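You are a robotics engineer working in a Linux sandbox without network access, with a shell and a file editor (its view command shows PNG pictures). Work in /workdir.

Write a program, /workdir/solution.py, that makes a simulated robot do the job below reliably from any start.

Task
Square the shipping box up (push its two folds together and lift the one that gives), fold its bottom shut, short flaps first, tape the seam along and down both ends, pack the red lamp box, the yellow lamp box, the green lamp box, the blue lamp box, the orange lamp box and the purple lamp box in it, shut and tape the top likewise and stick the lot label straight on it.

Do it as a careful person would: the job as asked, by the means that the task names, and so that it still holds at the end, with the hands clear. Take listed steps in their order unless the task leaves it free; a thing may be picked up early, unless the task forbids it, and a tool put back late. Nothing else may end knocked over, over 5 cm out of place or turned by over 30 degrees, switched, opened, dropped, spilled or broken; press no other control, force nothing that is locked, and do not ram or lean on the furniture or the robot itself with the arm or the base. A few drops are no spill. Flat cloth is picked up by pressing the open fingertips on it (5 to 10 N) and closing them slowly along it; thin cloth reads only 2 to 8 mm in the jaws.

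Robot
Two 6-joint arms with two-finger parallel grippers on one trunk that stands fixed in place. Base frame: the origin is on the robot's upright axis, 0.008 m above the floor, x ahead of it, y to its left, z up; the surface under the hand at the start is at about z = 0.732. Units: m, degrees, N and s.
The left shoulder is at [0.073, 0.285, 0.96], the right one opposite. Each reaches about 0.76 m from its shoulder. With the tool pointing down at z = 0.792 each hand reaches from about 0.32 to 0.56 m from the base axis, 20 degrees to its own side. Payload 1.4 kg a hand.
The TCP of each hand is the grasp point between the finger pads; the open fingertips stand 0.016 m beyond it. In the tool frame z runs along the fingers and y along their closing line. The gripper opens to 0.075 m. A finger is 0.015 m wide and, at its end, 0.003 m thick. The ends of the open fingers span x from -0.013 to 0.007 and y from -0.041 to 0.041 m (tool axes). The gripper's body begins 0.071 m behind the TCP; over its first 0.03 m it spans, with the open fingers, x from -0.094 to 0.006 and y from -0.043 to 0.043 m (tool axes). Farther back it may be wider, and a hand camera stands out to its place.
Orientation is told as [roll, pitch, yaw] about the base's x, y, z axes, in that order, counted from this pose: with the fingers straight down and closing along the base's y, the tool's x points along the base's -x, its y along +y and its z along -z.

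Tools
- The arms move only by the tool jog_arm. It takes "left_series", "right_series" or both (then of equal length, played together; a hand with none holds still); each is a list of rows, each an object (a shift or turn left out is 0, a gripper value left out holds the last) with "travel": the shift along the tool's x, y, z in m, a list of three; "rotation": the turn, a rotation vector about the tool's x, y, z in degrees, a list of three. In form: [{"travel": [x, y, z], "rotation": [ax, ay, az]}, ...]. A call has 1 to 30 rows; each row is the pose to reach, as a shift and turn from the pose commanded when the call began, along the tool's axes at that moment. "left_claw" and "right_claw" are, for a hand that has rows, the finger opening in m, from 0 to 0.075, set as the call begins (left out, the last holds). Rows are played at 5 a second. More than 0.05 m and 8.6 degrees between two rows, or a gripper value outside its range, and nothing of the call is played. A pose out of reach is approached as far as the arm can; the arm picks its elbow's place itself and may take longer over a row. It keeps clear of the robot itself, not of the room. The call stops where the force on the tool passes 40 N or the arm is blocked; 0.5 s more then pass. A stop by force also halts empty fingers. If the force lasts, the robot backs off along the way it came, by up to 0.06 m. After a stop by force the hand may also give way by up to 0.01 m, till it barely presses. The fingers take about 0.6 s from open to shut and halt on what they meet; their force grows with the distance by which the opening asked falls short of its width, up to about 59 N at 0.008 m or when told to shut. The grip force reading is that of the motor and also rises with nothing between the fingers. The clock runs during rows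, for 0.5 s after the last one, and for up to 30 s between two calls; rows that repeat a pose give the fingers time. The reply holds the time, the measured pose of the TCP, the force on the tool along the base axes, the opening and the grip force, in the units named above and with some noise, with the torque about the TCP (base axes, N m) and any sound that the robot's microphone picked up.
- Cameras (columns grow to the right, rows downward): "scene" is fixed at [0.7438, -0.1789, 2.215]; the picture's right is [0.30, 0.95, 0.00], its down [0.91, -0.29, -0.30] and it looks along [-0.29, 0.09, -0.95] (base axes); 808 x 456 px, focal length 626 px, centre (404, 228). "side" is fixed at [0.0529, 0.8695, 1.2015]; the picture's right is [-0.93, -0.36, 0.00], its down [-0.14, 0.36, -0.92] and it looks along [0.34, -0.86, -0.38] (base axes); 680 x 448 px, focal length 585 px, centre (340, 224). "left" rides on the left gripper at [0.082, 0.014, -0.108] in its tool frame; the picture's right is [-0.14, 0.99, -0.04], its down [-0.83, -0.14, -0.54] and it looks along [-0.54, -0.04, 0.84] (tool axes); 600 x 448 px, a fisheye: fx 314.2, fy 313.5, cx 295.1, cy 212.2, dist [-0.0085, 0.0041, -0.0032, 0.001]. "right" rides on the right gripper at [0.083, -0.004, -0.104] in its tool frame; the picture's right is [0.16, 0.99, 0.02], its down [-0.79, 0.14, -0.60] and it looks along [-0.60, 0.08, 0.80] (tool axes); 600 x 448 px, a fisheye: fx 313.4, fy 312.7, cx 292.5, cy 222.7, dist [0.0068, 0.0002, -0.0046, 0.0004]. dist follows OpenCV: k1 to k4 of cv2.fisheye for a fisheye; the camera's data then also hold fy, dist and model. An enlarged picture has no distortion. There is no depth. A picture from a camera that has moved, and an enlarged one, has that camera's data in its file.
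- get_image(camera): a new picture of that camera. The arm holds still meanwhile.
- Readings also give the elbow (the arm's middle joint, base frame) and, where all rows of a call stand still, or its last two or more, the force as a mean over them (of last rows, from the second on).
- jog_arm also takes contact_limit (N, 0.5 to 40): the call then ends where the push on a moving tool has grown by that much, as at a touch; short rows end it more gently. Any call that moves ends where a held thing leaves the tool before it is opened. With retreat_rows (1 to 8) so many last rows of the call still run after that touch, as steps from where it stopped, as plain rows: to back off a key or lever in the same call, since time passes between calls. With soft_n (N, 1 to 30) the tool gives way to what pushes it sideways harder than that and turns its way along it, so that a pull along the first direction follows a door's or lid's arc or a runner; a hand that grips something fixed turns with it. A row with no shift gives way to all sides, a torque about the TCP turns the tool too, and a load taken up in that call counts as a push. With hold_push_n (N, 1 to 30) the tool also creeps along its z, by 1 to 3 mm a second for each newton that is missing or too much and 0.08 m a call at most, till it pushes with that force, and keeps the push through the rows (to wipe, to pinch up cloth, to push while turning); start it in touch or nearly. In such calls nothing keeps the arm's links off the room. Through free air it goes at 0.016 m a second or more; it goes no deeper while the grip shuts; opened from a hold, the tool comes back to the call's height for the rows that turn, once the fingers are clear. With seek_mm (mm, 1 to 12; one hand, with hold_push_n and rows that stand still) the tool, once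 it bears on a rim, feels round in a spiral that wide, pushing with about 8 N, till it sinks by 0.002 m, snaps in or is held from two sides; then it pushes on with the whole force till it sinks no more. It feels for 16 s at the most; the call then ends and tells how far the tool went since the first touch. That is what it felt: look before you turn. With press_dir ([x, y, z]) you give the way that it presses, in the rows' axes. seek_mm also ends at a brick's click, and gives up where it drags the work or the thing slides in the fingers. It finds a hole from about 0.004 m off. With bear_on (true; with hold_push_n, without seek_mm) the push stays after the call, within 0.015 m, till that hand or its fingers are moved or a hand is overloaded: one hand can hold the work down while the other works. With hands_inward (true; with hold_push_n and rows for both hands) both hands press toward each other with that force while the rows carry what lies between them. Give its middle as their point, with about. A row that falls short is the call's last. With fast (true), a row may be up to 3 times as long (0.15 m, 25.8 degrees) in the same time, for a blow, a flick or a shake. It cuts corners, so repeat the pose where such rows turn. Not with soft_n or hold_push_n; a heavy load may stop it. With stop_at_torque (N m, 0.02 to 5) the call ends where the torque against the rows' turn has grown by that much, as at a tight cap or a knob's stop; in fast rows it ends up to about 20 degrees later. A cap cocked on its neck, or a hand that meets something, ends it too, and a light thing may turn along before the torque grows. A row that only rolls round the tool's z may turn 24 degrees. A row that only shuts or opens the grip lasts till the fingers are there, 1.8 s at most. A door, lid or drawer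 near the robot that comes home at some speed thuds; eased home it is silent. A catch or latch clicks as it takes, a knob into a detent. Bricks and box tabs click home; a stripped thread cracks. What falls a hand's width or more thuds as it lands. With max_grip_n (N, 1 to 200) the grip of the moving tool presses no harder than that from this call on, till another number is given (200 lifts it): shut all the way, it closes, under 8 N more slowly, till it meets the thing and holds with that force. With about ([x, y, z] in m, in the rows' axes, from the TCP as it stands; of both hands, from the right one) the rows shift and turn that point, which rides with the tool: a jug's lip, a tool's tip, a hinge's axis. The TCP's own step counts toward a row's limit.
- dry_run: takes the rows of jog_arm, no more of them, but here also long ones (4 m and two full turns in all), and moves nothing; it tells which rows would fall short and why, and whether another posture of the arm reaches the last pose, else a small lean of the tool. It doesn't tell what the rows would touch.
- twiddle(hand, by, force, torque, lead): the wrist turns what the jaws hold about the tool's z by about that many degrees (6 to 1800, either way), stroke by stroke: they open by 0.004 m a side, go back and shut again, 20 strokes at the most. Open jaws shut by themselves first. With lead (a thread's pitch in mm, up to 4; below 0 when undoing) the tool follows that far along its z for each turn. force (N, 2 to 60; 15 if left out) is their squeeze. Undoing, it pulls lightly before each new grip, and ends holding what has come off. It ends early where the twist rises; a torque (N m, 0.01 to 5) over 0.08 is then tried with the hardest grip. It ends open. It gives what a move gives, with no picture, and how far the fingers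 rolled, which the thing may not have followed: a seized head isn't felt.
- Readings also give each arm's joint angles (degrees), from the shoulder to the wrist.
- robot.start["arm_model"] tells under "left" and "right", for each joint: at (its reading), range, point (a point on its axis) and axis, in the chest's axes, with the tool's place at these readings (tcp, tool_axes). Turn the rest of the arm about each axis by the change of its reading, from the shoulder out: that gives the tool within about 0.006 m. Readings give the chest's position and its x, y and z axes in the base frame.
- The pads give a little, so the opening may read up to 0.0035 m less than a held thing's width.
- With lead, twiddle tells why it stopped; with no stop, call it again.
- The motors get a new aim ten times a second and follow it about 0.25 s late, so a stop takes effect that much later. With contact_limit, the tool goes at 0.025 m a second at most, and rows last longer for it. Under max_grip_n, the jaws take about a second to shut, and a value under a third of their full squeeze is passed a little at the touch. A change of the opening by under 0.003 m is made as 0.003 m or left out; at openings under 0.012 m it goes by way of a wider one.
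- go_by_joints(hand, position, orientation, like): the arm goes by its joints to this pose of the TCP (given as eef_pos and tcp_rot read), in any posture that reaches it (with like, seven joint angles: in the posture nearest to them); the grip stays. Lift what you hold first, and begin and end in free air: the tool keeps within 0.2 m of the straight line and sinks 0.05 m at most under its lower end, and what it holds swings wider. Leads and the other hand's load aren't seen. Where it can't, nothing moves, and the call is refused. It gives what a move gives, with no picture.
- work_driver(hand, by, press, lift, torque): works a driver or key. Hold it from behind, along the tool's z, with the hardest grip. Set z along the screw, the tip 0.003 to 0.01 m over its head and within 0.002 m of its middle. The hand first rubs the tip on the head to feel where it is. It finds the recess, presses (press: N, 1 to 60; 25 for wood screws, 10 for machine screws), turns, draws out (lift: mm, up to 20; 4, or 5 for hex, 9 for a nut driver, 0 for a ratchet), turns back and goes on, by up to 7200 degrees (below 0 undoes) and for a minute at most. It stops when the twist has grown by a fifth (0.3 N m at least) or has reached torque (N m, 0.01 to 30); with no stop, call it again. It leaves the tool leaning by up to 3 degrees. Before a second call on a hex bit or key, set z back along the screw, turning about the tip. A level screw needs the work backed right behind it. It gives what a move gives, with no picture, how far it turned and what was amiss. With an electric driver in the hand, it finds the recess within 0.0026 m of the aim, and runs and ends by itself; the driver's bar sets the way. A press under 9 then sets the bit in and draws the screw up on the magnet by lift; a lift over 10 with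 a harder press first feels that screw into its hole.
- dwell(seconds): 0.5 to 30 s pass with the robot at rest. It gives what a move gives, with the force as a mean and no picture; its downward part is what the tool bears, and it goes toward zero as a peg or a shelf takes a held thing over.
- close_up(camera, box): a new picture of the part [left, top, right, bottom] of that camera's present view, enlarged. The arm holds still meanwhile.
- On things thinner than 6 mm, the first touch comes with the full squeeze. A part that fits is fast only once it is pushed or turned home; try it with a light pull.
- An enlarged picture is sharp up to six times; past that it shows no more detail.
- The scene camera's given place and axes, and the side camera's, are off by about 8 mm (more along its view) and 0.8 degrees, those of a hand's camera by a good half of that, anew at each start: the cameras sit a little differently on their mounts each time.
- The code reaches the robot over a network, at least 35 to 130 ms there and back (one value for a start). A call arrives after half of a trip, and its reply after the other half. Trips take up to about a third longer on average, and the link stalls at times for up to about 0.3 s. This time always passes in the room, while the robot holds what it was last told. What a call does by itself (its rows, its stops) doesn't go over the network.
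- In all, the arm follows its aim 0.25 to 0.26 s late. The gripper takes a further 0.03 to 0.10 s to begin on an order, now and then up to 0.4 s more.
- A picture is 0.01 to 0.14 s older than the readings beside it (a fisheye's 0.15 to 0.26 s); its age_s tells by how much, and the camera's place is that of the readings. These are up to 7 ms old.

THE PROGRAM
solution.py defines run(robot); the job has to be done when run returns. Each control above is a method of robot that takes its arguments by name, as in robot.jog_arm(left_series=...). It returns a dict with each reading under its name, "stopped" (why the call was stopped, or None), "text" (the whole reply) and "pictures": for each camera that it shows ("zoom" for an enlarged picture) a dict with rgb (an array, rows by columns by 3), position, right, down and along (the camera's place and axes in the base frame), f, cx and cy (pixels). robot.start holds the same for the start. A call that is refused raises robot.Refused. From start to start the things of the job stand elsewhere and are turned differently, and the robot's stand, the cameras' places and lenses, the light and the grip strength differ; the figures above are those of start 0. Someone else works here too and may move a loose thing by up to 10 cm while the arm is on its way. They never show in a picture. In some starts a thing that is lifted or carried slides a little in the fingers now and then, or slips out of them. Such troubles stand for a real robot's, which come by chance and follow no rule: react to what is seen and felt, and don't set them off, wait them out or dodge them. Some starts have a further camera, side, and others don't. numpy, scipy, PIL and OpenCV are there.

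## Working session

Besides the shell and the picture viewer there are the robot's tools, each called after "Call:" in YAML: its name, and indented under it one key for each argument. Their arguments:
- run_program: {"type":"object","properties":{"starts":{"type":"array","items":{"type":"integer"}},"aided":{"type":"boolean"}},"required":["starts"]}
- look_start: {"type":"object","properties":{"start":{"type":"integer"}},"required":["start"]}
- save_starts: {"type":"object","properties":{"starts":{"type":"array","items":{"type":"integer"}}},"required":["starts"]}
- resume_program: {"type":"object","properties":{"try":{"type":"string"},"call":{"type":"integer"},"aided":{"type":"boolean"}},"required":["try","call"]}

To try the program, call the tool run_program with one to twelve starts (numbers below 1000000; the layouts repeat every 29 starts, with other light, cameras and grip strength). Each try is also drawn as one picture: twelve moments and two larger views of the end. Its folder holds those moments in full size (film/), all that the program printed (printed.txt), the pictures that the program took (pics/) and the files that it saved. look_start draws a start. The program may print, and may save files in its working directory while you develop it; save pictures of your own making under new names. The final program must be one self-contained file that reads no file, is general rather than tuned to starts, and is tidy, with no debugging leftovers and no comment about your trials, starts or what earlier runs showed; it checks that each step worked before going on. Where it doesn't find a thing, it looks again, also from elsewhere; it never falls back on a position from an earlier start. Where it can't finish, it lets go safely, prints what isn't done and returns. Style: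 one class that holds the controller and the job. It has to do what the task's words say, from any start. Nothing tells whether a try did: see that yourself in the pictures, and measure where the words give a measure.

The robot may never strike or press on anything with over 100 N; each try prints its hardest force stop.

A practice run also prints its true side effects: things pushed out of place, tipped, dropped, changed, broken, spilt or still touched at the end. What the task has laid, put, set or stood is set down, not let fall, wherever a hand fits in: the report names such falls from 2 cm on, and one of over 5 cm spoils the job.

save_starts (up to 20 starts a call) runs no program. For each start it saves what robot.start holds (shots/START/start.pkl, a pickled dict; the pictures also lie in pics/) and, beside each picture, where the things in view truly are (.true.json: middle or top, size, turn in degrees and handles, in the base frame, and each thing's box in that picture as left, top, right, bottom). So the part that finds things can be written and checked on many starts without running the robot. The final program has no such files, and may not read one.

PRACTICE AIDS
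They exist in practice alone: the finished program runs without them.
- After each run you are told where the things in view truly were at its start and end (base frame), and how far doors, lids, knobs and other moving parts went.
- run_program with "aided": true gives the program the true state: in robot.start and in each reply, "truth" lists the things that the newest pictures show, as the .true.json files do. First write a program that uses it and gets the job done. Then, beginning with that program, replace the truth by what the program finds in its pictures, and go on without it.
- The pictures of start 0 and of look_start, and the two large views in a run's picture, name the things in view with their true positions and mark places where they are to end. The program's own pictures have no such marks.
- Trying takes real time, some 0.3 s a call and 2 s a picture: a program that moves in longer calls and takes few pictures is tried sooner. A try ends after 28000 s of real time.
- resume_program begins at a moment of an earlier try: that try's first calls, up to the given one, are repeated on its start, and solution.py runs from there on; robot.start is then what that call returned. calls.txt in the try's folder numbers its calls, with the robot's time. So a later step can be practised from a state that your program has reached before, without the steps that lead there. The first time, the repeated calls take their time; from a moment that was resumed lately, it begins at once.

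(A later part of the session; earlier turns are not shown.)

```bash
cd /workdir; cat src/10_kin.py src/35_shapes.py src/40_survey.py
```

```text
    # ------------------------------------------------------------------ the arms' geometry

    def read_arm(self, hand):
        """Link lengths and joint ranges from the robot's own model of an arm."""
        model = self.robot.start["arm_model"][hand]
        chest = np.array(self.robot.start["chest position"])
        points, axes = np.array(model["point"])[JOINTS] + chest, unit(np.array(model["axis"])[JOINTS])
        tool = np.array(model["tool_axes"]).T
        wrist = points[5] + axes[5] * ((points[4] - points[5]) @ axes[5])
        links = np.diff([*points[1:4], wrist], axis=0)
        low, high = np.array(model["range"], float)[JOINTS].T
        low[2] = BENT_ELBOW
        return SimpleNamespace(
            base=vec(*points[0, :2], points[1, 2]), shoulder=np.linalg.norm((points[1] - points[0])[:2]),
            links=np.linalg.norm(np.cross(links, axes[1]), axis=1),
            wrist=tool.T @ (wrist - chest - model["tcp"]) - TIP * Z, low=low + 1.5, high=high - 1.5,
            sign=np.sign([axes[0, 2], 1, 1, 1, axes[4] @ np.cross(axes[1], links[2]), axes[5] @ tool[:, 2]]),
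            zero=np.zeros(6), offsets=np.zeros(6), shift=ZERO, claw=OPEN, load=None)

    def chain(self, hand, q):
        """Joint points, joint axes, tip and tool axes at the joint angles q (one posture or many)."""
        arm = self.arms[hand]
        g = np.moveaxis(arm.zero + arm.sign * q, -1, 0)[..., None]
        out, across = mix(g[0], X, Y), mix(g[0], Y, -X)
        points = [arm.base + 0 * out, arm.base + arm.shoulder * out]
        for length, pitch in zip(arm.links, np.cumsum(g[1:4], axis=0)):
            along = mix(pitch, out, -Z)
            points.append(points[-1] + length * along)
        fifth = np.cross(across, along)
        z = mix(g[4], along, np.cross(fifth, along))
        x = mix(g[5], fifth, np.cross(z, fifth))
        R = np.stack([x, np.cross(z, x), z], -1)
        axes = np.stack([Z + 0 * out, across, across, across, fifth, z], -2) * arm.sign[:, None]
        return np.stack(points + points[-1:], -2), axes, points[-1] - R @ arm.wrist, R

    def joints_for(self, hand, p, R):
        """The joint angles at which a pose is read, and the room left to the joints' ends."""
        arm = self.arms[hand]
        wrist = p + R @ arm.wrist - arm.base
        azimuth = heading(wrist)
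        out, across, z = mix(azimuth, X, Y), mix(azimuth, Y, -X), R[:, 2]
        along = unit(z - across * (z @ across))
        fifth = np.cross(across, along)
        upper, fore, last = arm.links
        reach = wrist - last * along - arm.shoulder * out
        span = np.linalg.norm(reach)
        rise = heading((reach @ out, reach[2]))
        first, second = (np.degrees(np.arccos(np.clip((a * a + span * span - b * b) / (2 * a * span), -1, 1)))
                         for a, b in ((upper, fore), (fore, upper)))
        pitches = np.diff([0, -rise - first, second - rise, heading((along @ out, -along[2]))])
        g = vec(azimuth, *pitches, angle_about(along, z, fifth), angle_about(fifth, R[:, 0], z))
        middle = (arm.low + arm.high) / 2
        q = middle + wrap(arm.sign * (g - arm.zero) - middle)
        return q, min((q - arm.low).min(), (arm.high - q).min()) + 500 * min(0, upper + fore - span)

    def errors(self, hand, q):
        """How far the joints truly stand from their readings: by their zero errors and by sagging."""
        arm = self.arms[hand]
        pitches = np.cumsum((arm.zero + arm.sign * q)[..., 1:4], -1)
        return arm.offsets + np.cos(np.radians(pitches)) @ SAG

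    def posture(self, hand, pose):
        """Like joints_for, for a pose that the hand is truly to take."""
        arm = self.arms[hand]
        q, room = self.joints_for(hand, pose[0] - arm.shift, pose[1])
        beyond = room - min((q - arm.low).min(), (arm.high - q).min())
        q = q - self.errors(hand, q)
        return q, min((q - arm.low).min(), (arm.high - q).min()) + beyond

    def pose_at(self, hand, q):
        """Where the hand truly is when its joints read q."""
        arm = self.arms[hand]
        p, R = self.chain(hand, q + self.errors(hand, q))[2:]
        return aim(p + arm.shift, R)

    def read_pose(self, hand):
        R = Rotation.from_euler("xyz", self.reply[hand + "_tcp_rot"], degrees=True).as_matrix() @ DOWN
        return self.reply[hand + "_eef_pos"] + TIP * R[:, 2], R

    def joints(self, hand):
        return self.joints_for(hand, *self.read_pose(hand))[0]

    def pose(self, hand):
        return self.pose_at(hand, self.joints(hand))

    def opening(self, hand):
        return self.reply[hand + "_gripper_width"]

    def give(self, hand, q, goal):
        """How far the soft joints give under the aim's force and the hand's load."""
        points, axes, p, R = self.chain(hand, q + self.arms[hand].offsets)
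        moments = np.cross(p - points, goal.force) + goal.moment
        load = self.arms[hand].load
        if load:
            moments += np.cross(p + R @ load.centre - points, load.weight * Z)
        return np.degrees((axes * moments).sum(1) / STIFFNESS)

    def command(self, hand, goal):
        """The joint command for an aim. Out of reach, the tool leans to keep its working point in place."""
        arm = self.arms[hand]
        q, _ = self.posture(hand, goal)
        give = self.give(hand, q, goal)
        low, high = np.maximum(arm.low, arm.low - give), np.minimum(arm.high, arm.high - give)
        if (q < low).any() or (q > high).any():
            def miss(trial):
                p, R = self.pose_at(hand, trial)[:2]
                point = arm.load.point if arm.load else ZERO
                return np.r_[1000 * (p - goal.p + (R - goal.R) @ point), 0.25 * unspin(R @ goal.R.T)]
            q = least_squares(miss, np.clip(q, low + 0.1, high - 0.1), bounds=(low, high), max_nfev=25).x
        return np.clip(q + self.give(hand, q, goal), arm.low, arm.high)

    def room(self, hand, goal):
        """The degrees left to the joints' ends at an aim."""
        arm = self.arms[hand]
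        q, room = self.posture(hand, goal)
        q = q + self.give(hand, q, goal)
        return min(room, (q - arm.low).min(), (arm.high - q).min())

    def leaned(self, hand, goal, axis, angles):
        """The aim with the tool turned about an axis by the first of these angles that leaves the joints room."""
        best, most = goal, -np.inf
        for angle in angles:
            trial = goal._replace(R=spin(angle * axis) @ goal.R)
            room = self.room(hand, trial)
            if room > most:
                best, most = trial, room
            if room > 9:
                break
        return best

    def balls(self, hand, q, claw=None, loaded=True):
        """Balls that fill an arm, its hand and what that holds (one posture or many)."""
        arm = self.arms[hand]
        half = (arm.claw if claw is None else claw) / 2
        parts = [rod((-0.044, 0, -0.186), (-0.044, 0, -0.116), 0.031), [(0.088, 0, -0.129, 0.022)],
                 rod((-0.02, 0, -0.141), (0.07, 0, -0.131), 0.008)]
        parts += [rod((x, -0.033, -0.096), (x, 0.033, -0.096), 0.011) for x in (-0.004, -0.044, -0.084)]
        for side in (-1, 1):
            outline = vec((0.003, half + 0.02, -0.082), (0.003, half + 0.0015, -0.002),
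                          (-0.006, half + 0.0015, -0.002), (-0.048, half + 0.008, -0.053),
                          (-0.092, half + 0.012, -0.075), (0.003, half + 0.02, -0.082)) * (1, side, 1)
            parts += [rod(start, end, 0.0025)[1:] for start, end in zip(outline, outline[1:])]
        parts = np.vstack(parts + ([arm.load.balls] if arm.load and loaded else []))
        points, axes, p, R = self.chain(hand, q + arm.offsets)
        shoulder, elbow, forearm, wrist = (points[..., i, :] for i in range(1, 5))
        crook = elbow + 0.074 * mix(43, unit(forearm - elbow), np.cross(unit(forearm - elbow), axes[..., 1, :]))
        motor = wrist + 0.068 * np.cross(unit(wrist - forearm), axes[..., 1, :])
        links = np.concatenate([[shoulder - 0.05 * Z], np.linspace(shoulder, elbow, 7), np.linspace(crook, forearm, 7),
                                np.linspace(wrist, motor, 3)])
        centres = np.concatenate([np.moveaxis(links, 0, -2), p[..., None, :] + parts[:, :3] @ np.swapaxes(R, -1, -2)], -2)
        radii = np.r_[[0.045] * 8, 0.064, [0.039] * 6, [0.028] * 3, parts[:, 3]]
        return np.concatenate([centres + arm.shift, np.broadcast_to(radii, centres.shape[:-1])[..., None]], -1)

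    @staticmethod
    def on_map(field, points):
        cells = np.clip(np.round((points[..., :2] - MAP_CORNER) / MAP_CELL).astype(int), 0, np.array(field.shape) - 1)
        return field[cells[..., 0], cells[..., 1]]

    def gap(self, balls, ignore=()):
        """How far sets of balls keep from the obstacles."""
        gaps = [block_gap(balls, block) for name, blocks in self.obstacles.items() if name not in ignore
                for block in blocks]
        for field, height in self.clutter:
            above = np.maximum(balls[..., 2] - self.table - height, 0)
            gaps.append((np.hypot(self.on_map(field, balls), above) - balls[..., 3]).min(-1))
        return np.min(gaps, 0)

    def clearance(self, hand, q, ignore=(), claw=None, touch=()):
        """How far postures keep from the obstacles, from the arm itself and from the space that the other arm needs.

        The fingers and what they hold may touch the obstacles named in touch.
        """
        balls = self.balls(hand, q, claw)
        apart = np.linalg.norm(balls[..., :8, None, :3] - balls[..., None, 18::2, :3], axis=-1)
        gaps = [self.gap(balls[..., 2:, :], (*ignore, *touch)),
                (apart - balls[..., :8, 3:] - balls[..., None, 18::2, 3]).min((-1, -2))]
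        body = balls[..., balls.reshape(-1, *balls.shape[-2:])[0, :, 3] > 0.005, :]
        gaps += [block_gap(body, block) for name in touch for block in self.obstacles[name]]
        if "arm" not in ignore:
            gaps.append(ball_gap(balls, self.balls(OTHER[hand], self.arms[OTHER[hand]].commanded)) - 0.02)
        return np.min(gaps, 0)

    def ease(self, hand, aims, ignore=(), claw=None, touch=("table",)):
        """How well a hand can take these aims: 1 with room to spare, below 0 where it can't."""
        room = min(self.room(hand, goal) for goal in aims)
        if room < -15:
            return room / 5
        gap = self.clearance(hand, np.array([self.posture(hand, goal)[0] for goal in aims]), ignore, claw, touch).min()
        return min(1, room / 8) / 2 + min(1, gap / 0.015) / 2 + min(0, room / 8, gap / 0.008)

    def ease_of_both(self, steps, ignore):
        return min(self.ease(hand, [aims[hand] for aims in steps], ("arm", *ignore), 0) for hand in HANDS)

    # ------------------------------------------------------------------ the things' shapes

    @staticmethod
    def carton(centre, R, corner=90, upper=(0, 0, 0, 0), lower=(0, 0, 0, 0)):
        """The carton's panels. R holds u, a and the tube's axis; flaps count front, right, back, left."""
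        u, a, axis = R.T
        slant = mix(corner, u, a)
        blocks = []
        for side, along, over in zip(range(4), (u, slant, -u, -slant), (-slant, u, slant, -u)):
            length, apart = (WIDTH, LENGTH) if side % 2 else (LENGTH, WIDTH)
            height = HEIGHT - 2 * BOARD * (side % 2)
            outward = np.cross(along, axis)
            middle = centre + apart / 2 * over + BOARD / 2 * outward
            blocks.append(Block(middle, frame(axis, outward), vec(length, BOARD, height) / 2))
            for end, angle in ((axis, upper[side]), (-axis, lower[side])):
                flap = mix(angle, end, -outward)
                blocks.append(Block(middle + height / 2 * end + FLAP / 2 * flap, frame(flap, np.cross(flap, along)),
                                    vec(length - 0.006, BOARD, FLAP) / 2))
        return blocks

    def lying_carton(self, x, y, yaw, corner=2):
        """The carton on its front wall, whose middle is at x, y."""
        u = mix(yaw, X, Y)
        centre = vec(x, y, self.table + BOARD) + WIDTH / 2 * mix(corner, u, Z)
        return self.carton(centre, np.stack([u, Z, np.cross(u, Z)], 1), corner)

    def flat_faces(self, place):
        """The faces of the flat carton that the light falls on, with their rounded edges."""
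        blocks = [block._replace(half=block.half + (0.0012, 0, 0.0017)) for block in self.lying_carton(*place)]
        return ([corners(block._replace(half=block.half - 0.012 * X)) for block in blocks[:6]]
                + [corners(block)[[2, 3, 6, 7]] for block in blocks[6:]])

    def lying_gun(self, place):
        """The front end of the handle and the gun's axes: x along the handle, z along the roll's axle."""
        return vec(*place[:2], self.table + GUN_HALF), spin(place[2] * Z)

    @staticmethod
    def gun_faces(p, R):
        """The gun's blue parts: the handle and the face of the hub."""
        hub = HUB + 0.025 * Z + 0.0365 * mix(np.arange(0, 360, 15)[:, None], X, Y)
        handle = [corners(HANDLE._replace(half=HANDLE.half - 0.004 * (1 - axis))) for axis in (X, Y, Z)]
        return [p + np.vstack(handle) @ R.T, p + hub @ R.T]

    @staticmethod
    def gun_blocks(p, R):
        parts = [HANDLE, Block(vec(0.138, -0.008, 0), spin(-35 * Z), vec(0.055, 0.022, GUN_HALF)),
                 Block(HUB, np.eye(3), vec(0.055, 0.04, GUN_HALF)), Block(HUB, np.eye(3), vec(0.04, 0.055, GUN_HALF))]
        return [Block(p + R @ part.centre, R @ part.R, part.half) for part in parts]

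    def lamp_block(self, place):
        """A lamp box that stands, or that is tipped over by 90 degrees."""
        x, y, yaw, side, height, tipped = place
        return Block(vec(x, y, self.table + (side if tipped else height) / 2), spin(yaw * Z) @ spin(tipped * Y),
                     vec(side, side, height) / 2)

    def label_block(self, place):
        return Block(vec(*place[:2], self.table + place[3]), spin(place[2] * Z), LABEL / 2)

    def feeder_block(self, place):
        R = spin(place[2] * Z)
        return Block(vec(*place[:2], self.table) + R @ (0, 0.039, FEEDER[2] / 2), R, FEEDER / 2)

    def standing_box(self, place, flaps=None):
        """The squared carton, which stands on its open flaps or on its shut bottom."""
        centre = vec(*place[:2], self.table + self.rim - HEIGHT / 2)
        return self.carton(centre, spin(place[2] * Z), place[3], self.flaps if flaps is None else flaps, [90 * (self.rim == ON_BOTTOM)] * 4)

    # ------------------------------------------------------------------ finding the things

    def learn_card_colour(self, view):
        """The flat carton is the main thing of weak colour in the middle of the table."""
        pixels = self.project(view, self.patch(vec(0.46, 0.02, self.table), 0.08, 0.16))
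        rgb = self.sample(self.smooth(view), pixels)[self.sample(self.unhidden(view), pixels) > 0.5]
        self.card = dict.fromkeys(self.lenses, np.median(rgb[rgb.min(1) > 0.55 * rgb.max(1)], 0))

    def spot_carton(self, view, guess, reach):
        """The place of the lying carton. A guess with a fourth number is of one that has been opened by that angle."""
        def shape(place):
            return [corners(block) for block in self.lying_carton(*place)]
        flat = len(guess) == 3
        likeness = self.likeness(view, self.card[view.camera], 0.028, 0.4) if flat else self.shaded_card(view)
        place, score = self.search(view, likeness, shape, guess, reach, guess[2] + np.arange(-51, 52, 3))
        place, met = self.fit([view], [likeness], self.flat_faces if flat else shape, place, (0.02, 0.02, 5, 20)[:len(guess)])
        return place if score > 0.4 and met > 0.5 else None

    def spot_box(self, view, guess, reach):
        """The place of the standing box, whose flaps may lean a little more or less than thought."""
        def shape(numbers):
            return [corners(block) for block in self.standing_box(numbers[:4], numbers[4:])]
        likeness, guess, spreads = self.shaded_card(view), np.r_[guess, self.flaps], (0.01, 0.01, 4, 2, 2, 2, 2, 2)
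        place, met = self.fit([view], [likeness], shape, guess, spreads)
        if met < 0.7:
            start, _ = self.search(view, likeness, shape, guess, reach, guess[2] + np.arange(-48, 49, 4))
            place, met = max((place, met), self.fit([view], [likeness], shape, start, spreads), key=lambda fit: fit[1])
        P("   box", place.round(3), round(met, 2))
        return place[:4] if met > 0.5 else None

    def spot_gun(self, view, guess, reach):
        def shape(place):
            return self.gun_faces(*self.lying_gun(place))
        likeness = self.only_hue(view, "blue")
        place, score = self.search(view, likeness, shape, guess, reach, np.arange(-180, 180, 6))
        place, met = self.fit([view], [likeness], shape, place, (0.01, 0.01, 10), (8, 4))
        return place if score > 0.5 and met > 0.5 else None

    def spot_label(self, view, guess, reach):
        def shape(place):
            return [corners(self.label_block(place))]
        likeness = self.paper(view, self.label_block(guess).centre)
        place, score = self.search(view, likeness, shape, guess, reach, np.arange(-180, 0, 6))
        place, met = self.fit([view], [likeness], shape, place, (0.01, 0.01, 10, 0.001), (8, 4))
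        return place if score > 0.5 and met > 0.55 else None

    def spot_lamp(self, name, view, guess, reach):
        """The place of a lamp box by its upper face, which glare may make pale."""
        def top(place):
            return [corners(self.lamp_block(place))[slice(4) if place[5] else slice(1, 8, 2)]]
        size = min(150, np.ptp(self.project(view, top(vec(*guess[:5], 0))[0]), axis=0).mean())
        kernel, light = np.ones((2 * int(size / 12) + 1,) * 2), self.smooth(view).max(-1)
        for palest in (0.33, 0.2):
            likeness = self.hue_likeness(view, name, palest)
            place, score = self.search(view, cv2.morphologyEx(likeness, cv2.MORPH_CLOSE, kernel), top, guess, reach,
                                       np.arange(0, 90 + guess[5], 10), LAMP_SIDE if guess[5] else LAMP_HEIGHT)
            middle = self.project(view, self.patch(top(place)[0].mean(0), 0.015, 0.015, 0.002))
            lit = np.clip(20 * (light / (1 + np.percentile(self.sample(light, middle), 35)) - 0.8), -1, likeness)
            place, met = self.fit([view], [cv2.morphologyEx(np.float32(lit), cv2.MORPH_CLOSE, kernel)], top, place,
                                  (0.01, 0.01, 20, 0.001, 0.0003, 0), (int(size / 8) + 3, 4))
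            if score > 0.55 and met > 0.55:
                return place
        return None

    def looks(self, hand, area, near):
        """Views of an area: as things stand, with the arm out of the way, and from its hand."""
        if near:
            yield self.look(hand)
        yield self.look("scene", area)
        self.stand_back(hand, area)
        yield self.look("scene", area)
        for middle in area[[12, 6, 8, 18, 16]]:
            for q in self.viewpoints(hand, middle + (area - area.mean(0)) / 4, 2, 0.35):
                self.travel(hand, self.pose_at(hand, q))
                yield self.look(hand)

    def locate(self, name, hand, guess=None, reach=0.13, near=False):
        """Finds a thing that lies within reach of where it was last seen, or of a guess."""
        spot, size = {"carton": (self.spot_carton, 0.2), "box": (self.spot_box, 0.12), "gun": (self.spot_gun, 0.08),
                      "label": (self.spot_label, 0.04)}.get(name, (partial(self.spot_lamp, name), 0.02))
        guess = self.places[name] if guess is None else guess
        area = self.patch(vec(*guess[:2], self.table + 0.05), reach + size, reach + size, (reach + size) / 2)
        for view in self.looks(hand, area.reshape(-1, 3), near):
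            place = spot(view, guess, reach)
            if place is not None:
                return self.note(name, place)
        raise RuntimeError(f"the {title(name)} isn't to be seen")

    def follow_box(self):
        """Keeps track of the box while a hand holds it."""
        place = self.places["box"]
        area = self.patch(vec(*place[:2], self.table + 0.1), 0.2, 0.2, 0.2).reshape(-1, 3)
        seen = self.spot_box(self.look("scene", area), place, 0.07)
        self.note("box", place if seen is None else seen)

    def approach(self, name, aims_at, claw=0, near=False):
        """Brings hands to the aims for a thing's place, and looks again till the thing is still in that place."""
        for attempt in range(5):
            before = self.places[name]
            goals = aims_at(before)
            for hand, goal in goals.items():
                self.travel(hand, goal, claw)
            place = self.locate(name, hand, near=near)
            new = aims_at(place)
            if all(alike(goals[hand], new[hand]) for hand in goals) or attempt and np.linalg.norm((place - before)[:2]) < 0.015:
                for hand in goals:
                    if not alike(self.pose(hand), new[hand]):
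                        self.travel(hand, new[hand], claw)
                return place
        raise RuntimeError(f"the {title(name)} doesn't stay in its place")

    def things_moved(self):
        """Looks over the lamp boxes that stand on the table, and tells whether one has been moved."""
        view, moved = self.look("scene", self.patch(vec(0.48, -0.3, self.table), 0.25, 0.35, 0.05).reshape(-1, 3)), False
        for name in HUES.keys() & self.obstacles.keys():
            place = self.spot_lamp(name, view, self.places[name], 0.12)
            if place is not None and np.linalg.norm((place - self.places[name])[:2]) > 0.012:
                moved = True
                self.note(name, place)
        return moved

    def note(self, name, place):
        """Keeps a thing's place in mind, also as an obstacle."""
        self.places[name] = place
        if name == "carton":
            self.obstacles[name] = self.lying_carton(*place)
        elif name == "box":
            self.obstacles[name] = self.standing_box(place)
        elif name == "gun":
            self.obstacles[name] = self.gun_blocks(*self.lying_gun(place))
        elif name == "label":
            self.obstacles[name] = [self.label_block(place)]
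            if place[3] < ON_BOTTOM - 0.02:
                self.obstacles["feeder"] = [self.feeder_block(place)]
        else:
            self.obstacles[name] = [self.lamp_block(place)]
        return place

    def map_table(self, views):
        """Maps the table's top and what stands on it besides the things of the job."""
        def distances(mask):
            return MAP_CELL * cv2.distanceTransform(np.uint8(~mask), cv2.DIST_L2, 5)

        def wide_parts(mask, *size):
            return cv2.morphologyEx(np.uint8(mask), cv2.MORPH_OPEN, np.ones(size)) > 0

        grid = self.patch(vec(*(MAP_CORNER + (0.6, 1)), self.table), 0.6, 1, MAP_CELL)
        bare, covered = np.zeros((2,) + grid.shape[:2], bool)
        for view in views:
            pixels = self.project(view, grid)
            hue, saturation, value, table = self.hues(view)
            things = self.outline(view, [corners(block._replace(half=block.half + 0.015))
                                         for name in (*self.places, "feeder") for block in self.obstacles[name]])[0]
            seen = self.unhidden(view)
            bare |= self.sample(seen * (np.abs(hue - table) < 12) * (saturation > 0.35) * (value > 0.06), pixels) > 0.5
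            covered |= self.sample(seen * (1 - things), pixels) > 0.5
        rim = cv2.convexHull(np.int32(np.argwhere(wide_parts(bare & (grid[..., 0] > 0.2), 5, 5))[:, ::-1]))
        top = cv2.fillConvexPoly(np.zeros(bare.shape, np.uint8), rim, 1) > 0
        low = wide_parts(top & covered & ~bare, 3, 3)
        tall = wide_parts(low | (~top & (grid[..., 0] > 0.7)), 11, 45)
        self.inland, self.clutter = distances(~top), [(distances(low), FEEDER[2]), (distances(tall), 0.27)]
        R = spin(-wrap(cv2.minAreaRect(rim)[2], 90) * Z)
        wall = (grid[top] @ R[:, 1]).min() - 0.04
        self.obstacles["room"] = [Block((wall - 0.5) * R[:, 1] + Z, R, vec(2, 0.5, 1))]
        self.obstacles["table"] = [Block(vec(0.8, 0, self.table - 0.5), np.eye(3), vec(0.6, 1, 0.5))]

    def survey(self):
        """Finds everything that the job needs."""
        for hand in HANDS:
            self.stand_back(hand)
        self.learn_card_colour(self.look("scene"))
        self.calibrate()
        self.home = self.locate("gun", "left", vec(0.46, 0.33, 0), 0.26)
        self.locate("label", "left", vec(0.46, 0.48, 0, FEEDER[2]), 0.24)
        for name in HUES:
            self.locate(name, "right", vec(0.5, -0.34, 0, LAMP_SIDE, LAMP_HEIGHT, 0), 0.3)
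        self.map_table([self.look("scene")])
        for hand in HANDS:
            self.feel_table(hand)
```

```bash
cd /workdir; cat src/30_vision.py src/50_gun.py; cat tools/harness.py tools/go.py
```

```text
    # ------------------------------------------------------------------ seeing

    def mount_of(self, camera, picture):
        """A camera's given place and axes: in the base frame, or in that of the hand that it rides on."""
        p = np.array(picture["position"], float)
        R = Rotation.from_matrix(np.stack([picture[key] for key in ("right", "down", "along")], 1)).as_matrix()
        if camera in HANDS:
            tip, axes = self.read_pose(camera)
            return axes.T @ (p - tip), axes.T @ R
        return p, R

    def camera_pose(self, camera, q=None):
        """A camera's true place and axes; that of a hand's camera when the joints read q."""
        (p, R), error = self.mounts[camera], self.camera_errors[camera]
        p, R = p + R @ error[:3], R @ spin(error[3:])
        if camera in HANDS:
            hand = self.pose_at(camera, q)
            return hand.p + hand.R @ p, hand.R @ R
        return p, R

    def view_of(self, camera, picture):
        return SimpleNamespace(
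            camera=camera, watched=camera, rgb=np.ascontiguousarray(picture["rgb"]), q=self.joints(camera) if camera in HANDS else None,
            focal=vec(picture["f"], picture.get("fy", picture["f"])), centre=vec(picture["cx"], picture["cy"]),
            fisheye=picture["dist"] if picture.get("model") == "fisheye" else None,
            postures=[(hand, self.joints(hand), self.opening(hand)) for hand in HANDS])

    def project(self, view, points):
        p, R = self.camera_pose(view.camera, view.q)
        seen = (points - p) @ R
        flat, depth = seen[..., :2], seen[..., 2:]
        if view.fisheye is None:
            return view.centre + view.focal * flat / np.maximum(depth, 0.01)
        radius = np.linalg.norm(flat, axis=-1, keepdims=True) + 1e-12
        angle = np.arctan2(radius, depth)
        return view.centre + view.focal * flat / radius * angle * np.polyval([*view.fisheye[::-1], 1], angle ** 2)

    def look(self, camera, points=None):
        """A new picture; with points, one that is enlarged round them."""
        if camera in HANDS:
            self.call("dwell", seconds=0.5)
        if points is None:
            return self.view_of(camera, self.call("get_image", camera=camera)["pictures"][camera])
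        whole = self.view_of(camera, self.lenses[camera])
        size = vec(*whole.rgb.shape[1::-1])
        pixels = self.project(whole, np.asarray(points))
        half = size / 2 * np.clip((np.ptp(pixels, axis=0) / size).max(), 1 / 5, 0.9)
        middle = np.clip((pixels.min(0) + pixels.max(0)) / 2, half, size - half)
        box = [int(edge) for edge in (*(middle - half), *(middle + half))]
        return self.view_of(camera, self.call("close_up", camera=camera, box=box)["pictures"]["zoom"])

    @staticmethod
    def sample(image, pixels):
        maps = np.float32(pixels).reshape(-1, pixels.shape[-2], 2)
        values = cv2.remap(image, maps, None, cv2.INTER_LINEAR)
        return values.reshape(pixels.shape[:-1] + image.shape[2:])

    @staticmethod
    def smooth(view):
        return cv2.GaussianBlur(np.float32(view.rgb), (0, 0), 1.0)

    @staticmethod
    def tint(rgb):
        """A colour without its brightness."""
        return (rgb + 1) / (rgb + 1).sum(-1, keepdims=True)

    def likeness(self, view, colour, tolerance, darkest=0.3):
        """A picture that is 1 where the view has this colour in any light and -1 where it hasn't."""
        rgb = self.smooth(view)
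        off = np.linalg.norm(self.tint(rgb) - self.tint(colour), axis=-1) / tolerance
        bright = rgb.sum(-1) / colour.sum() / darkest
        return np.float32(np.clip(3 * np.minimum(1 - off, bright - 1), -1, 1))

    def hues(self, view):
        """A view's hue, saturation and value, and the table's hue in it."""
        hue, saturation, value = np.moveaxis(cv2.cvtColor(self.smooth(view) / 255, cv2.COLOR_RGB2HSV), -1, 0)
        table = np.median(np.r_[185, hue[(hue > 150) & (hue < 214) & (saturation > 0.55) & (value > 0.2)]])
        return hue, saturation, value, table

    def hue_likeness(self, view, name, palest=0.33):
        """Like likeness, for one of the strong colours. Where another of them shows, it is 0."""
        hue, saturation, value, table = self.hues(view)
        strong = np.min([(saturation - palest) / 0.05, (value - 0.13) / 0.03, np.abs(hue - table) / 2 - 3.5], 0)
        fits = {other: np.clip(np.minimum(strong, 4 - np.abs(wrap(hue - middle)) / 3), -1, 1)
                for other, middle in HUES.items()}
        return np.float32(np.maximum(fits.pop(name), np.minimum(np.max(list(fits.values()), 0), 0)))

    def only_hue(self, view, name):
        return np.where(self.hue_likeness(view, name) > 0, np.float32(1), np.float32(-1))

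    def shaded_card(self, view):
        """Like likeness, for card that may be taped, or stand in the shade and take on the table's colour."""
        red, green, blue = np.moveaxis(np.log((self.smooth(view) + 1) / self.card[view.camera]), -1, 0)
        margins = (0.41 - np.abs(red - green + 0.19)) / 0.05, (0.43 - np.abs(blue - green + 0.32)) / 0.025
        return np.float32(np.clip(np.minimum(*margins), -1, 1))

    def paper(self, view, point):
        """Like likeness, for a label near a point, with its print left out."""
        size = view.focal[0] * 0.007 / np.linalg.norm(point - self.camera_pose(view.camera, view.q)[0])
        likeness = self.likeness(view, self.card[view.camera] * PAPER, 0.03, 0.45)
        return cv2.morphologyEx(likeness, cv2.MORPH_CLOSE, np.ones((2 * int(size) + 1,) * 2))

    def unhidden(self, view):
        """A picture that is 0 where an arm, or a load that isn't being watched, may be in the way and 1 elsewhere."""
        mask = np.ones(view.rgb.shape[:2], np.float32)
        eye, axes = self.camera_pose(view.camera, view.q)
        balls = np.vstack([self.balls(hand, q, claw, loaded=False) for hand, q, claw in view.postures])
        balls = balls[(balls[:, :3] - eye) @ axes[:, 2] > 0.07]
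        radii = (balls[:, 3] + 0.006) * view.focal[0] / np.linalg.norm(balls[:, :3] - eye, axis=1)
        for pixel, radius in zip(np.clip(self.project(view, balls[:, :3]), -9999, 9999), radii):
            cv2.circle(mask, (int(pixel[0]), int(pixel[1])), int(radius), 0, -1)
        for hand, q, _ in view.postures:
            load, pose = self.arms[hand].load, self.pose_at(hand, q)
            if load and load.weight and hand != view.watched:
                cv2.fillConvexPoly(mask, cv2.convexHull(np.int32(self.project(view, pose.p + load.balls[:, :3] @ pose.R.T))), 0)
        return mask

    def outline(self, view, solids, spacing=5):
        """The silhouette of convex solids: its mask, and points on its edge with their outward normals.

        The points are given as weights on the solids' corners, so that they move with these.
        """
        eye = self.camera_pose(view.camera, view.q)[0]
        points = np.vstack(solids)
        mask = np.zeros(view.rgb.shape[:2], np.uint8)
        pick, first, weights, normals = np.eye(len(points)), 0, [], []
        for solid in solids:
            seen = (solid - eye) @ frame(solid.mean(0) - eye, vec(0.6, 0.8, 0.1))
            ring = first + cv2.convexHull(np.float32(seen[:, :2] / seen[:, 2:]), returnPoints=False)[:, 0]
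            first += len(solid)
            pixels, rim = self.project(view, points[ring]), []
            lengths = np.linalg.norm(np.roll(pixels, -1, 0) - pixels, axis=1)
            for a, b, length in zip(ring, np.roll(ring, -1), lengths):
                line = np.linspace(pick[a], pick[b], min(int(length / spacing), 40) + 2)
                rim.append(self.project(view, line @ points))
                weights.append(line[1:-1])
                normals.append(unit(rim[-1][2:] - rim[-1][:-2])[:, ::-1] * (1, -1))
            cv2.fillPoly(mask, [np.int32(np.clip(np.vstack(rim), -9999, 9999) * 16)], 1, shift=4)
        cv2.fillPoly(mask, cv2.findContours(mask, cv2.RETR_EXTERNAL, cv2.CHAIN_APPROX_SIMPLE)[0], 1)
        weights, normals = np.vstack(weights), np.vstack(normals)
        pixels = self.project(view, weights @ points)
        beyond = self.sample(mask, pixels[:, None] + normals[:, None] * vec(2, 4, 7)[:, None])
        keep = ~beyond.any(1) & ((pixels > 6) & (pixels < vec(*mask.shape[::-1]) - 7)).all(1)
        return mask, weights[keep], normals[keep]

    def edges(self, view, likeness, solids, reach):
        """Where the picture shows the edge of a silhouette, sought up to reach pixels to both sides."""
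        _, weights, normals = self.outline(view, solids)
        found = SimpleNamespace(view=view, weights=weights, normals=normals, pixels=normals, sought=0)
        if not len(weights):
            return found
        pixels = self.project(view, weights @ np.vstack(solids))
        width = 4 + reach // 4
        offsets = np.arange(-reach - width, reach + width + 1)
        lines = pixels[:, None] + normals[:, None] * offsets[:, None]
        visible = self.sample(self.unhidden(view), lines) > 0.99
        sums = np.cumsum(self.sample(likeness, lines) * visible, 1)
        steps = (2 * sums[:, width:-width] - sums[:, :-2 * width] - sums[:, 2 * width:]) / width
        best = np.argmax(steps - 0.3 * np.abs(offsets[width:-width]) / reach, 1)
        rows = np.arange(len(best))
        slopes = np.linalg.norm(np.gradient(self.sample(self.smooth(view), lines), axis=1), axis=2)
        near = best[:, None] + width + np.arange(-3, 5)
        slopes = slopes[rows[:, None], near] ** 3 + 1e-9
        pixels = pixels + normals * ((slopes * offsets[near]).sum(1) / slopes.sum(1))[:, None]
        good = steps[rows, best] > 1.15
        found.weights, found.normals, found.pixels = weights[good], normals[good], pixels[good]
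        found.sought = visible[:, reach:-reach].all(1).sum()
        return found

    def misfit(self, edges, solids):
        """How many pixels the solids' silhouette lies off the edges found."""
        return ((self.project(edges.view, edges.weights @ np.vstack(solids)) - edges.pixels) * edges.normals).sum(1)

    def fit(self, views, likenesses, shape, guess, spreads, reaches=(16, 8, 4)):
        """The numbers at which shape(numbers) best fits the views, and the share of its edge that is met."""
        guess, spreads = np.array(guess, float), np.array(spreads, float)
        steps = np.zeros(len(guess))
        for reach in reaches:
            solids = shape(guess + steps * spreads)
            found = [self.edges(view, likeness, solids, reach) for view, likeness in zip(views, likenesses)]

            def misses(trial):
                moved = shape(guess + trial * spreads)
                off = np.concatenate([self.misfit(edges, moved) for edges in found]) * 4 / reach
                return np.r_[0.6 * np.sign(off) * np.sqrt(np.log1p(off ** 2)), trial]
            steps = least_squares(misses, steps, max_nfev=15, ftol=1e-4).x
        solids = shape(guess + steps * spreads)
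        met = sum((np.abs(self.misfit(edges, solids)) < 2.5).sum() for edges in found)
        return guess + steps * spreads, met / max(20, sum(edges.sought for edges in found))

    def search(self, view, likeness, shape, guess, reach, yaws, depth=0):
        """The place within reach of the guess and the yaw at which shape(x, y, yaw, ...) best covers its colour.

        Sides that reach depth below the shape may have any colour.
        """
        likeness = likeness * self.unhidden(view)
        eye = self.camera_pose(view.camera, view.q)[0]
        best, best_score = guess, -np.inf
        for yaw in yaws:
            solids = shape(vec(*guess[:2], yaw, *guess[3:]))
            points = np.vstack(solids)
            middle, extent = (points.min(0) + points.max(0)) / 2, np.ptp(points, axis=0)
            cell = max(0.0015, extent.max() / 70)
            span, extra = int((0.75 * np.linalg.norm(extent) + depth / 2) / cell), int(reach / cell) + 1
            ticks = np.arange(-span - extra, span + extra + 1) * cell
            grid = middle + ticks[:, None, None] * X + ticks[None, :, None] * Y
            inside, body = np.zeros((2, 2 * span + 1, 2 * span + 1), np.float32)
            for solid in solids:
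                for mask, points in ((inside, solid), (body, np.vstack([solid, solid - depth * Z]))):
                    cast = eye + (points - eye) * ((middle[2] - eye[2]) / (points[:, 2:] - eye[2]))
                    cv2.fillConvexPoly(mask, cv2.convexHull(np.int32(np.round((cast - middle)[:, 1::-1] / cell + span))), 1)
            template = inside + body - cv2.dilate(body, np.ones((7, 7)))
            scores = cv2.matchTemplate(self.sample(likeness, self.project(view, grid)), template, cv2.TM_CCORR)
            score = scores.max() / np.abs(template).sum()
            if score > best_score:
                shift = (np.array(np.unravel_index(scores.argmax(), scores.shape)) - extra) * cell
                best, best_score = vec(*(guess[:2] + shift), yaw, *guess[3:]), score
        return best, best_score

    @staticmethod
    def patch(centre, half_x, half_y, cell=0.005):
        """A level grid of points round a centre."""
        xs, ys = np.arange(-half_x, half_x + 1e-9, cell), np.arange(-half_y, half_y + 1e-9, cell)
        return centre + xs[:, None, None] * X + ys[None, :, None] * Y

    # ------------------------------------------------------------------ taking things up and setting them down

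    def choose(self, score, bounds, rounds=15, crowd=8):
        """The numbers within these bounds that score best."""
        return differential_evolution(lambda numbers: -score(numbers), bounds, strategy="randtobest1bin", maxiter=rounds, tol=1e-3,
                                      popsize=crowd, seed=self.random, polish=False).x

    def take(self, name, hand, best_hold, claw, force, width):
        """Takes a thing up, after a last look from close by. A hold is the hand's pose in the thing's frame."""
        for _ in range(3):
            place = self.approach(name, lambda place: {hand: self.grasp(name, place, best_hold(), 0.08)}, claw, True)
            hold = best_hold()
            self.move({hand: [self.grasp(name, place, hold, up) for up in (0.05, 0)]})
            self.grip(hand, 0, force)
            if abs(self.opening(hand) - width) < 0.007:
                self.bear(name, hand, hold)
                if name == "gun":
                    self.learn_seat()
                self.move({hand: [self.grasp(name, place, hold, 0.04)]})
                return hold
            self.grip(hand, claw)
            self.move({hand: [self.grasp(name, place, hold, 0.08)]})
        raise RuntimeError(f"the {hand} hand gets no hold of the {title(name)}")

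    def grasp(self, name, place, hold, up=0):
        """The aim of a hand that has this hold on a thing at a place on the table, or above it."""
        p, R = {"gun": self.lying_gun, "label": self.label_block}.get(name, self.lamp_block)(place)[:2]
        return aim(p + R @ hold.p + up * Z, R @ hold.R)

    def bear(self, name, hand, hold):
        """From now on the thing moves with the hand, and so do its centre of weight and its working point."""
        weight, points = (GUN_WEIGHT, vec(GUN_CENTRE, ROLLER)) if name == "gun" else (LAMP_WEIGHT, vec(ZERO, ZERO))
        p, R = self.grasp(name, self.places[name], hold)[:2]
        balls = wire(self.obstacles.pop(name))
        balls[:, :3] = (balls[:, :3] - p) @ R
        centre, point = (points - hold.p) @ hold.R
        self.arms[hand].load = SimpleNamespace(name=name, weight=weight, centre=centre, point=point, balls=balls, hold=hold)

    @staticmethod
    def slid(faces, slide):
        """Points of the held gun after a shift and a turn about the finger pads."""
        return [(face + TIP * Z) @ spin(slide[3:]).T - TIP * Z + slide[:3] for face in faces]

    def seat(self, view, spreads):
        """How far the left hand's camera sees the gun slid in the fingers."""
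        load, (p, R, _, _) = self.arms["left"].load, self.pose_at("left", view.q)
        likeness = cv2.morphologyEx(self.only_hue(view, "blue"), cv2.MORPH_CLOSE, np.ones((9, 9)))
        slide, met = self.fit([view], [likeness], lambda slide: [p + face @ R.T for face in self.slid(load.faces, slide)],
                              load.slide, spreads, (48, 24, 12, 5))
        P("   seat", slide, round(met, 2)) if spreads[0] < .01 else 0
        return slide if met > 0.4 else load.slide

    def learn_seat(self):
        """Notes how the hand's camera sees the gun sit in the fingers that have just taken it."""
        load, view = self.arms["left"].load, self.look("left")
        hold = load.first_hold = load.hold
        load.faces, load.slide = self.gun_faces(-hold.p @ hold.R, hold.R.T), np.zeros(6)
        for _ in range(3):
            load.faces = self.slid(load.faces, self.seat(view, (0.01, 0.005, 0.01, 3, 5, 3)))

    def present_hold(self):
        """The hold on the gun, which may have slid in the fingers."""
        load = self.arms["left"].load
        load.slide = self.seat(self.look("left"), (0.003, 0.0005, 0.0003, 0.5, 5, 1.5)) * (1, 0, 1, 0, 1, 0)
        R = load.first_hold.R @ spin(-load.slide[3:])
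        load.hold = aim(load.first_hold.p - R @ self.slid([ZERO], load.slide)[0], R)
        load.centre, load.point = (vec(GUN_CENTRE, ROLLER) - load.hold.p) @ R
        return load.hold

    def release(self, hand, claw):
        """Lets go of a thing that has been lowered onto something. It tells how much too high the hand stands."""
        arm = self.arms[hand]
        miss = (self.pose(hand).p - arm.goal.p)[2]
        arm.load, arm.goal = None, shifted(arm.goal, max(0, miss - 0.003) * Z)
        self.move({hand: [arm.goal]})
        self.grip(hand, claw)
        return miss

    def set_down(self, hand, place, claw):
        """Lowers what a hand bears till it stands at a place on the table, and lets go."""
        load = self.arms[hand].load
        self.travel(hand, self.grasp(load.name, place, load.hold, 0.04))
        hold = self.present_hold() if load.name == "gun" else load.hold
        self.move({hand: [self.grasp(load.name, place, hold, up) for up in (0.012, 0.008, 0.004, -0.001)]}, 0.01)
        self.note(load.name, place)
        self.release(hand, claw)
        self.move({hand: [self.grasp(load.name, place, hold, 0.08)]})

    @staticmethod
    def gun_holds(for_taping):
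        """Poses of the hand on the handle, in the gun's frame. For taping, its camera is on the roller's side."""
        leans, y = ((27, 22, 30, 17, 12), -Y) if for_taping else ((27, 22, 32, 17, 38, 12, 44), Y)
        axes = [spin(-lean * Y) @ frame(-Z, y) for lean in leans]
        return [aim(vec(-0.0265, 0, -0.004) + TIP * R[:, 2], R) for R in axes]

    def gun_ease(self, place, hold):
        return self.ease("left", [self.grasp("gun", place, hold, up) for up in (0, 0.08)], ("gun", "arm"), 0.05)

    def take_gun(self, hold):
        self.take("gun", "left", lambda: hold, 0.05, 200, 0.021)

    def shift_gun(self, place):
        self.take_gun(max(self.gun_holds(False),
                          key=lambda hold: min(self.gun_ease(end, hold) for end in (self.places["gun"], place))))
        self.set_down("left", place, 0.05)

    def parking_place(self, needed=None):
        """A place beside the work where the gun can be taken with the hold needed, or for taping if that can be had."""
        def place_of(numbers):
            radius, azimuth, turn = numbers
            return vec(*(self.arms["left"].base + radius * mix(azimuth, X, Y))[:2], azimuth + turn)

        def score(numbers):
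            place = place_of(numbers)
            p, R = self.lying_gun(place)
            balls = wire(self.gun_blocks(p, R))
            footing = self.on_map(self.inland, p + vec(ZERO, HUB, ROLLER) @ R.T) - (0.01, 0.06, 0.02)
            free = min(1, footing.min() / 0.01, self.gap(balls, ("gun", "table")) / 0.01 - 1)
            aside = 4 * min(0.55, balls[:, 1].min() - lamps) - 0.3 * np.linalg.norm(place[:2] - self.places["gun"][:2])
            if free < 0:
                return free + aside - 9
            plain = max(min(self.gun_ease(place, hold), start) for hold, start in holds)
            taping = self.gun_ease(place, needed or self.gun_holds(True)[1])
            return free + aside + (min(plain, taping) if needed else plain + 0.2 * max(taping, -1))

        lamps = max(self.places[name][1] for name in HUES)
        holds = [(hold, self.gun_ease(self.places["gun"], hold)) for hold in self.gun_holds(False)]
        turns = [(-107, -62), (62, 107)] + [(-40, 40)] * (not needed)
        return place_of(max((self.choose(score, [(0.3, 0.6), azimuths, turn], 12, 8)
                             for azimuths in ((-15, 20), (20, 55)) for turn in turns), key=score))

    def put_gun_back(self):
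        """Lays the gun where it was found. If the box stands in the way, that is slid aside."""
        spot = self.gun_blocks(*self.lying_gun(self.home))
        if min(block_gap(wire(spot), block) for block in self.obstacles["box"]) < 0.04:
            self.obstacles["spot"] = spot
            aside = self.packing_place()
            del self.obstacles["spot"]
            self.slide_box(aside)
        self.shift_gun(self.home)
        self.stand_back("left")
        miss = self.locate("gun", "left") - self.home
        P("   gun home", miss)
        self.expect(np.linalg.norm(miss[:2]) < 0.03 and abs(wrap(miss[2])) < 15, "the tape gun doesn't lie in its place")


# ======================================================================= dev harness
import pickle, base64, zlib, traceback, time
np.set_printoptions(precision=4, suppress=True, linewidth=190)
_out = open('out.txt', 'w')
def P(*a): print(*a, file=_out, flush=True)
def _pack(o):
    if isinstance(o, Aim): return ('__Aim', tuple(o))
    if isinstance(o, Block): return ('__Block', tuple(o))
    if isinstance(o, SimpleNamespace): return ('__NS', _pack(vars(o)))
    if isinstance(o, dict): return {k: _pack(v) for k, v in o.items()}
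    if isinstance(o, (list, tuple)): return type(o)(_pack(v) for v in o)
    return o
def _unpack(o):
    if isinstance(o, tuple) and len(o) == 2 and isinstance(o[0], str) and o[0].startswith('__'):
        return Aim(*o[1]) if o[0] == '__Aim' else Block(*o[1]) if o[0] == '__Block' else SimpleNamespace(**_unpack(o[1]))
    if isinstance(o, dict): return {k: _unpack(v) for k, v in o.items()}
    if isinstance(o, (list, tuple)): return type(o)(_unpack(v) for v in o)
    return o
class Halt(BaseException): pass
class Dev(BoxPacker):
    def __init__(s, robot, state=None):
        s.views = []; s.states = {}; s.truth = {t['name']: t for t in robot.start.get('truth', [])}; s.fresh = {}; s.n = 0
        if state: s.__dict__.update(_unpack(state)); s.robot = robot
        else: BoxPacker.__init__(s, robot)
        for k in HUES:
            if k in s.places and len(s.places[k]) == 5: s.places[k] = np.r_[s.places[k], 0]
        for l in s.lenses.values():
            if 'shape' in l: l['rgb'] = np.zeros(l['shape'], np.uint8)
    def state(s):
        d = {k: v for k, v in vars(s).items() if k not in ('robot', 'views', 'states') and not callable(v)}
        d['reply'] = {k: v for k, v in s.reply.items() if k not in ('pictures', 'truth')}
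        d['lenses'] = {c: dict({k: v for k, v in l.items() if k != 'rgb'}, shape=l['rgb'].shape) for c, l in s.lenses.items()}
        return zlib.compress(pickle.dumps(_pack(d)))
    def note(s, k, p): return BoxPacker.note(s, k, np.r_[p, 0] if k in HUES and len(p) == 5 else p)
    def mark(s, tag=''):
        s.states[s.n] = s.state()
        if tag: P(f'\n== [{s.n}] t={s.reply.get("clock")} {tag}'); s.states[tag] = s.n
    def call(s, tool, **k):
        s.n += 1
        try: r = BoxPacker.call(s, tool, **k)
        except s.robot.Refused as e: P(f'[{s.n}] REFUSED', tool, str(e)[:150]); raise
        if 'truth' in r: s.fresh = {t['name']: t for t in r['truth']}; s.truth.update(s.fresh)
        for l in r['text'].split('\n'):
            if any(w in l for w in ('stopped', 'out of reach', 'leant')) or ('heard' in l and l.strip('heard: rip,')): P(f'[{s.n}] !!', l[:170])
        return r
    def look(s, *a, **k):
        v = BoxPacker.look(s, *a, **k); v.n = s.n
        s.views.append(_pack(SimpleNamespace(**{k: x for k, x in vars(v).items() if k != 'rgb'}, truth=s.fresh))); s.mark()
        return v
    def command(s, hand, goal):
        q = BoxPacker.command(s, hand, goal); r = s.room(hand, goal)
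        if r < getattr(s, 'worst', (0,))[0]: s.worst = (round(r, 1), hand, s.posture(hand, goal)[0].round())
        return q
    def move(s, *a, **k):
        s.worst = (0,); BoxPacker.move(s, *a, **k); s.mark()
        if s.worst[0] < -2: P(f'[{s.n}] reach', *s.worst)
    def travel(s, *a, **k):
        s.worst = (0,); BoxPacker.travel(s, *a, **k); s.mark()
        if s.worst[0] < -2: P(f'[{s.n}] reach (travel)', *s.worst)
    def unroll(s, ways):
        n = len(s.heard); r = BoxPacker.unroll(s, ways); p = s.pose('left')
        x = (p.p + p.R @ s.arms['left'].load.point - s.on_box(aim(ZERO, DOWN)).p) @ spin(s.places['box'][2] * Z)
        print(' %d%s' % (round(x[2] * 1000), ''.join(h[0].upper() for h in s.heard[n:])), end='', file=_out); return r
    def short(s, tag=''):
        t = s.fresh; b = t.get('shipping box', {})
        P(f'  [{s.n}] {tag} T:', b.get('centre'), b.get('yaw'), b.get('tilt'), 'in', t.get('shipping box inside', {}).get('top'), 'th', [v['now'] for k, v in t.items() if 'wall' in k][:2],
          ' '.join(k[13] + k.split()[3][0] + '=' + str(int(v['now'])) for k, v in sorted(t.items()) if 'flap' in k))
    def peek(s, tag='', at=None, size=0.16, camera='side'):
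        at = vec(0.44, 0.03, 0.85) if at is None else at
        s.look(camera if camera in s.lenses else 'scene', corners(Block(at, np.eye(3), np.full(3, size)))); s.short(tag)
    def dump(s): pickle.dump(dict(views=s.views, states=s.states), open('log.pkl', 'wb'))
def run(robot):
    s = Dev(robot, STATE and pickle.loads(zlib.decompress(base64.b64decode(STATE))))
    try: main(s)
    except BaseException: P('ABORT', traceback.format_exc()[-900:])
    s.mark('end'); s.dump()
def _peek_ends(s):
    if not PEEK_ENDS: return
    for h in HANDS:
        pts = np.array([s.on_box(aim(vec(-SIDE[h] * .114, a, z), DOWN)).p for a in (-.05, .05) for z in (-.09, 0)])
        for q in s.viewpoints(h, pts - .035 * Z, 1, .22, -.8 * SIDE[h] * mix(s.places['box'][2], X, Y)):
            s.travel(h, s.pose_at(h, q), OPEN); s.look(h, pts); P('ENDPIC', s.n)
        s.stand_back(h)
Dev.peek_ends = _peek_ends; PEEK_ENDS = True
"""go.py UNTIL [run key]: dev build that does the job's steps up to UNTIL"""
import sys; import dev
st=None
if len(sys.argv)>2: d,n,st=dev.getstate(*sys.argv[2:4]); print(d,n)
open('/workdir/solution.py','w').write(dev.text('d4',st)+f'\nUNTIL={sys.argv[1]}\n')
```

```bash
cd /workdir; ls runs | tail -14; for r in runs/120_*; do echo $r $(grep ENDPIC $r/out.txt | awk '{print $NF}' | tr '\n' ' '); done; ls runs/120_start22/pics | tail -5; cat dev/d4.py; cat tools/sum.sh
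```

```text
118_start22
119_start22
120_start0
120_start10
120_start12
120_start14
120_start17
120_start20
120_start22
120_start23
120_start26
120_start3
120_start4
120_start8
runs/120_start0
runs/120_start10
runs/120_start12 254 258 504 508
runs/120_start14 238 242 493 497
runs/120_start17
runs/120_start20 282 286 531 535
runs/120_start22 277 281 535 539
runs/120_start23
runs/120_start26 262 266 496 500
runs/120_start3 238 242 482 486
runs/120_start4 274 278 550 554
runs/120_start8 234 238 488 492
618_zoom.png
633_zoom.json
633_zoom.png
634_zoom.json
634_zoom.png
def main(s):
    if s.rim is None: s.rim=ON_FLAPS; s.flaps=0,0,0,0
    if not hasattr(s,'home'): s.home=vec(.579,.2336,25.2)
    s.done=getattr(s,'done',0)
    for i,(what,step) in list(enumerate(s.steps()))[s.done:UNTIL]:
        t=time.process_time(); s.see_through(step); s.done=i+1; s.mark(f's{i+1}'); P('   done:',what,'cpu',round(time.process_time()-t))
#!/bin/bash
# sum.sh [run prefix]: one line per start: last step done and the reason for the abort
cd /workdir; p=${1:-$(ls runs | tail -1 | cut -c1-3)}
for r in runs/$p*; do echo "${r#runs/} $(grep '^== ' $r/out.txt | tail -2 | tr '\n' ' ') stops:$(grep -c '!!.*\(stopped\|out of reach\)' $r/out.txt) $(grep -o ', in [a-z_]*$' $r/out.txt | cut -c6- | tr '\n' '>') $(grep '^[A-Za-z]*Error' $r/out.txt | cut -c1-150)"; done
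```

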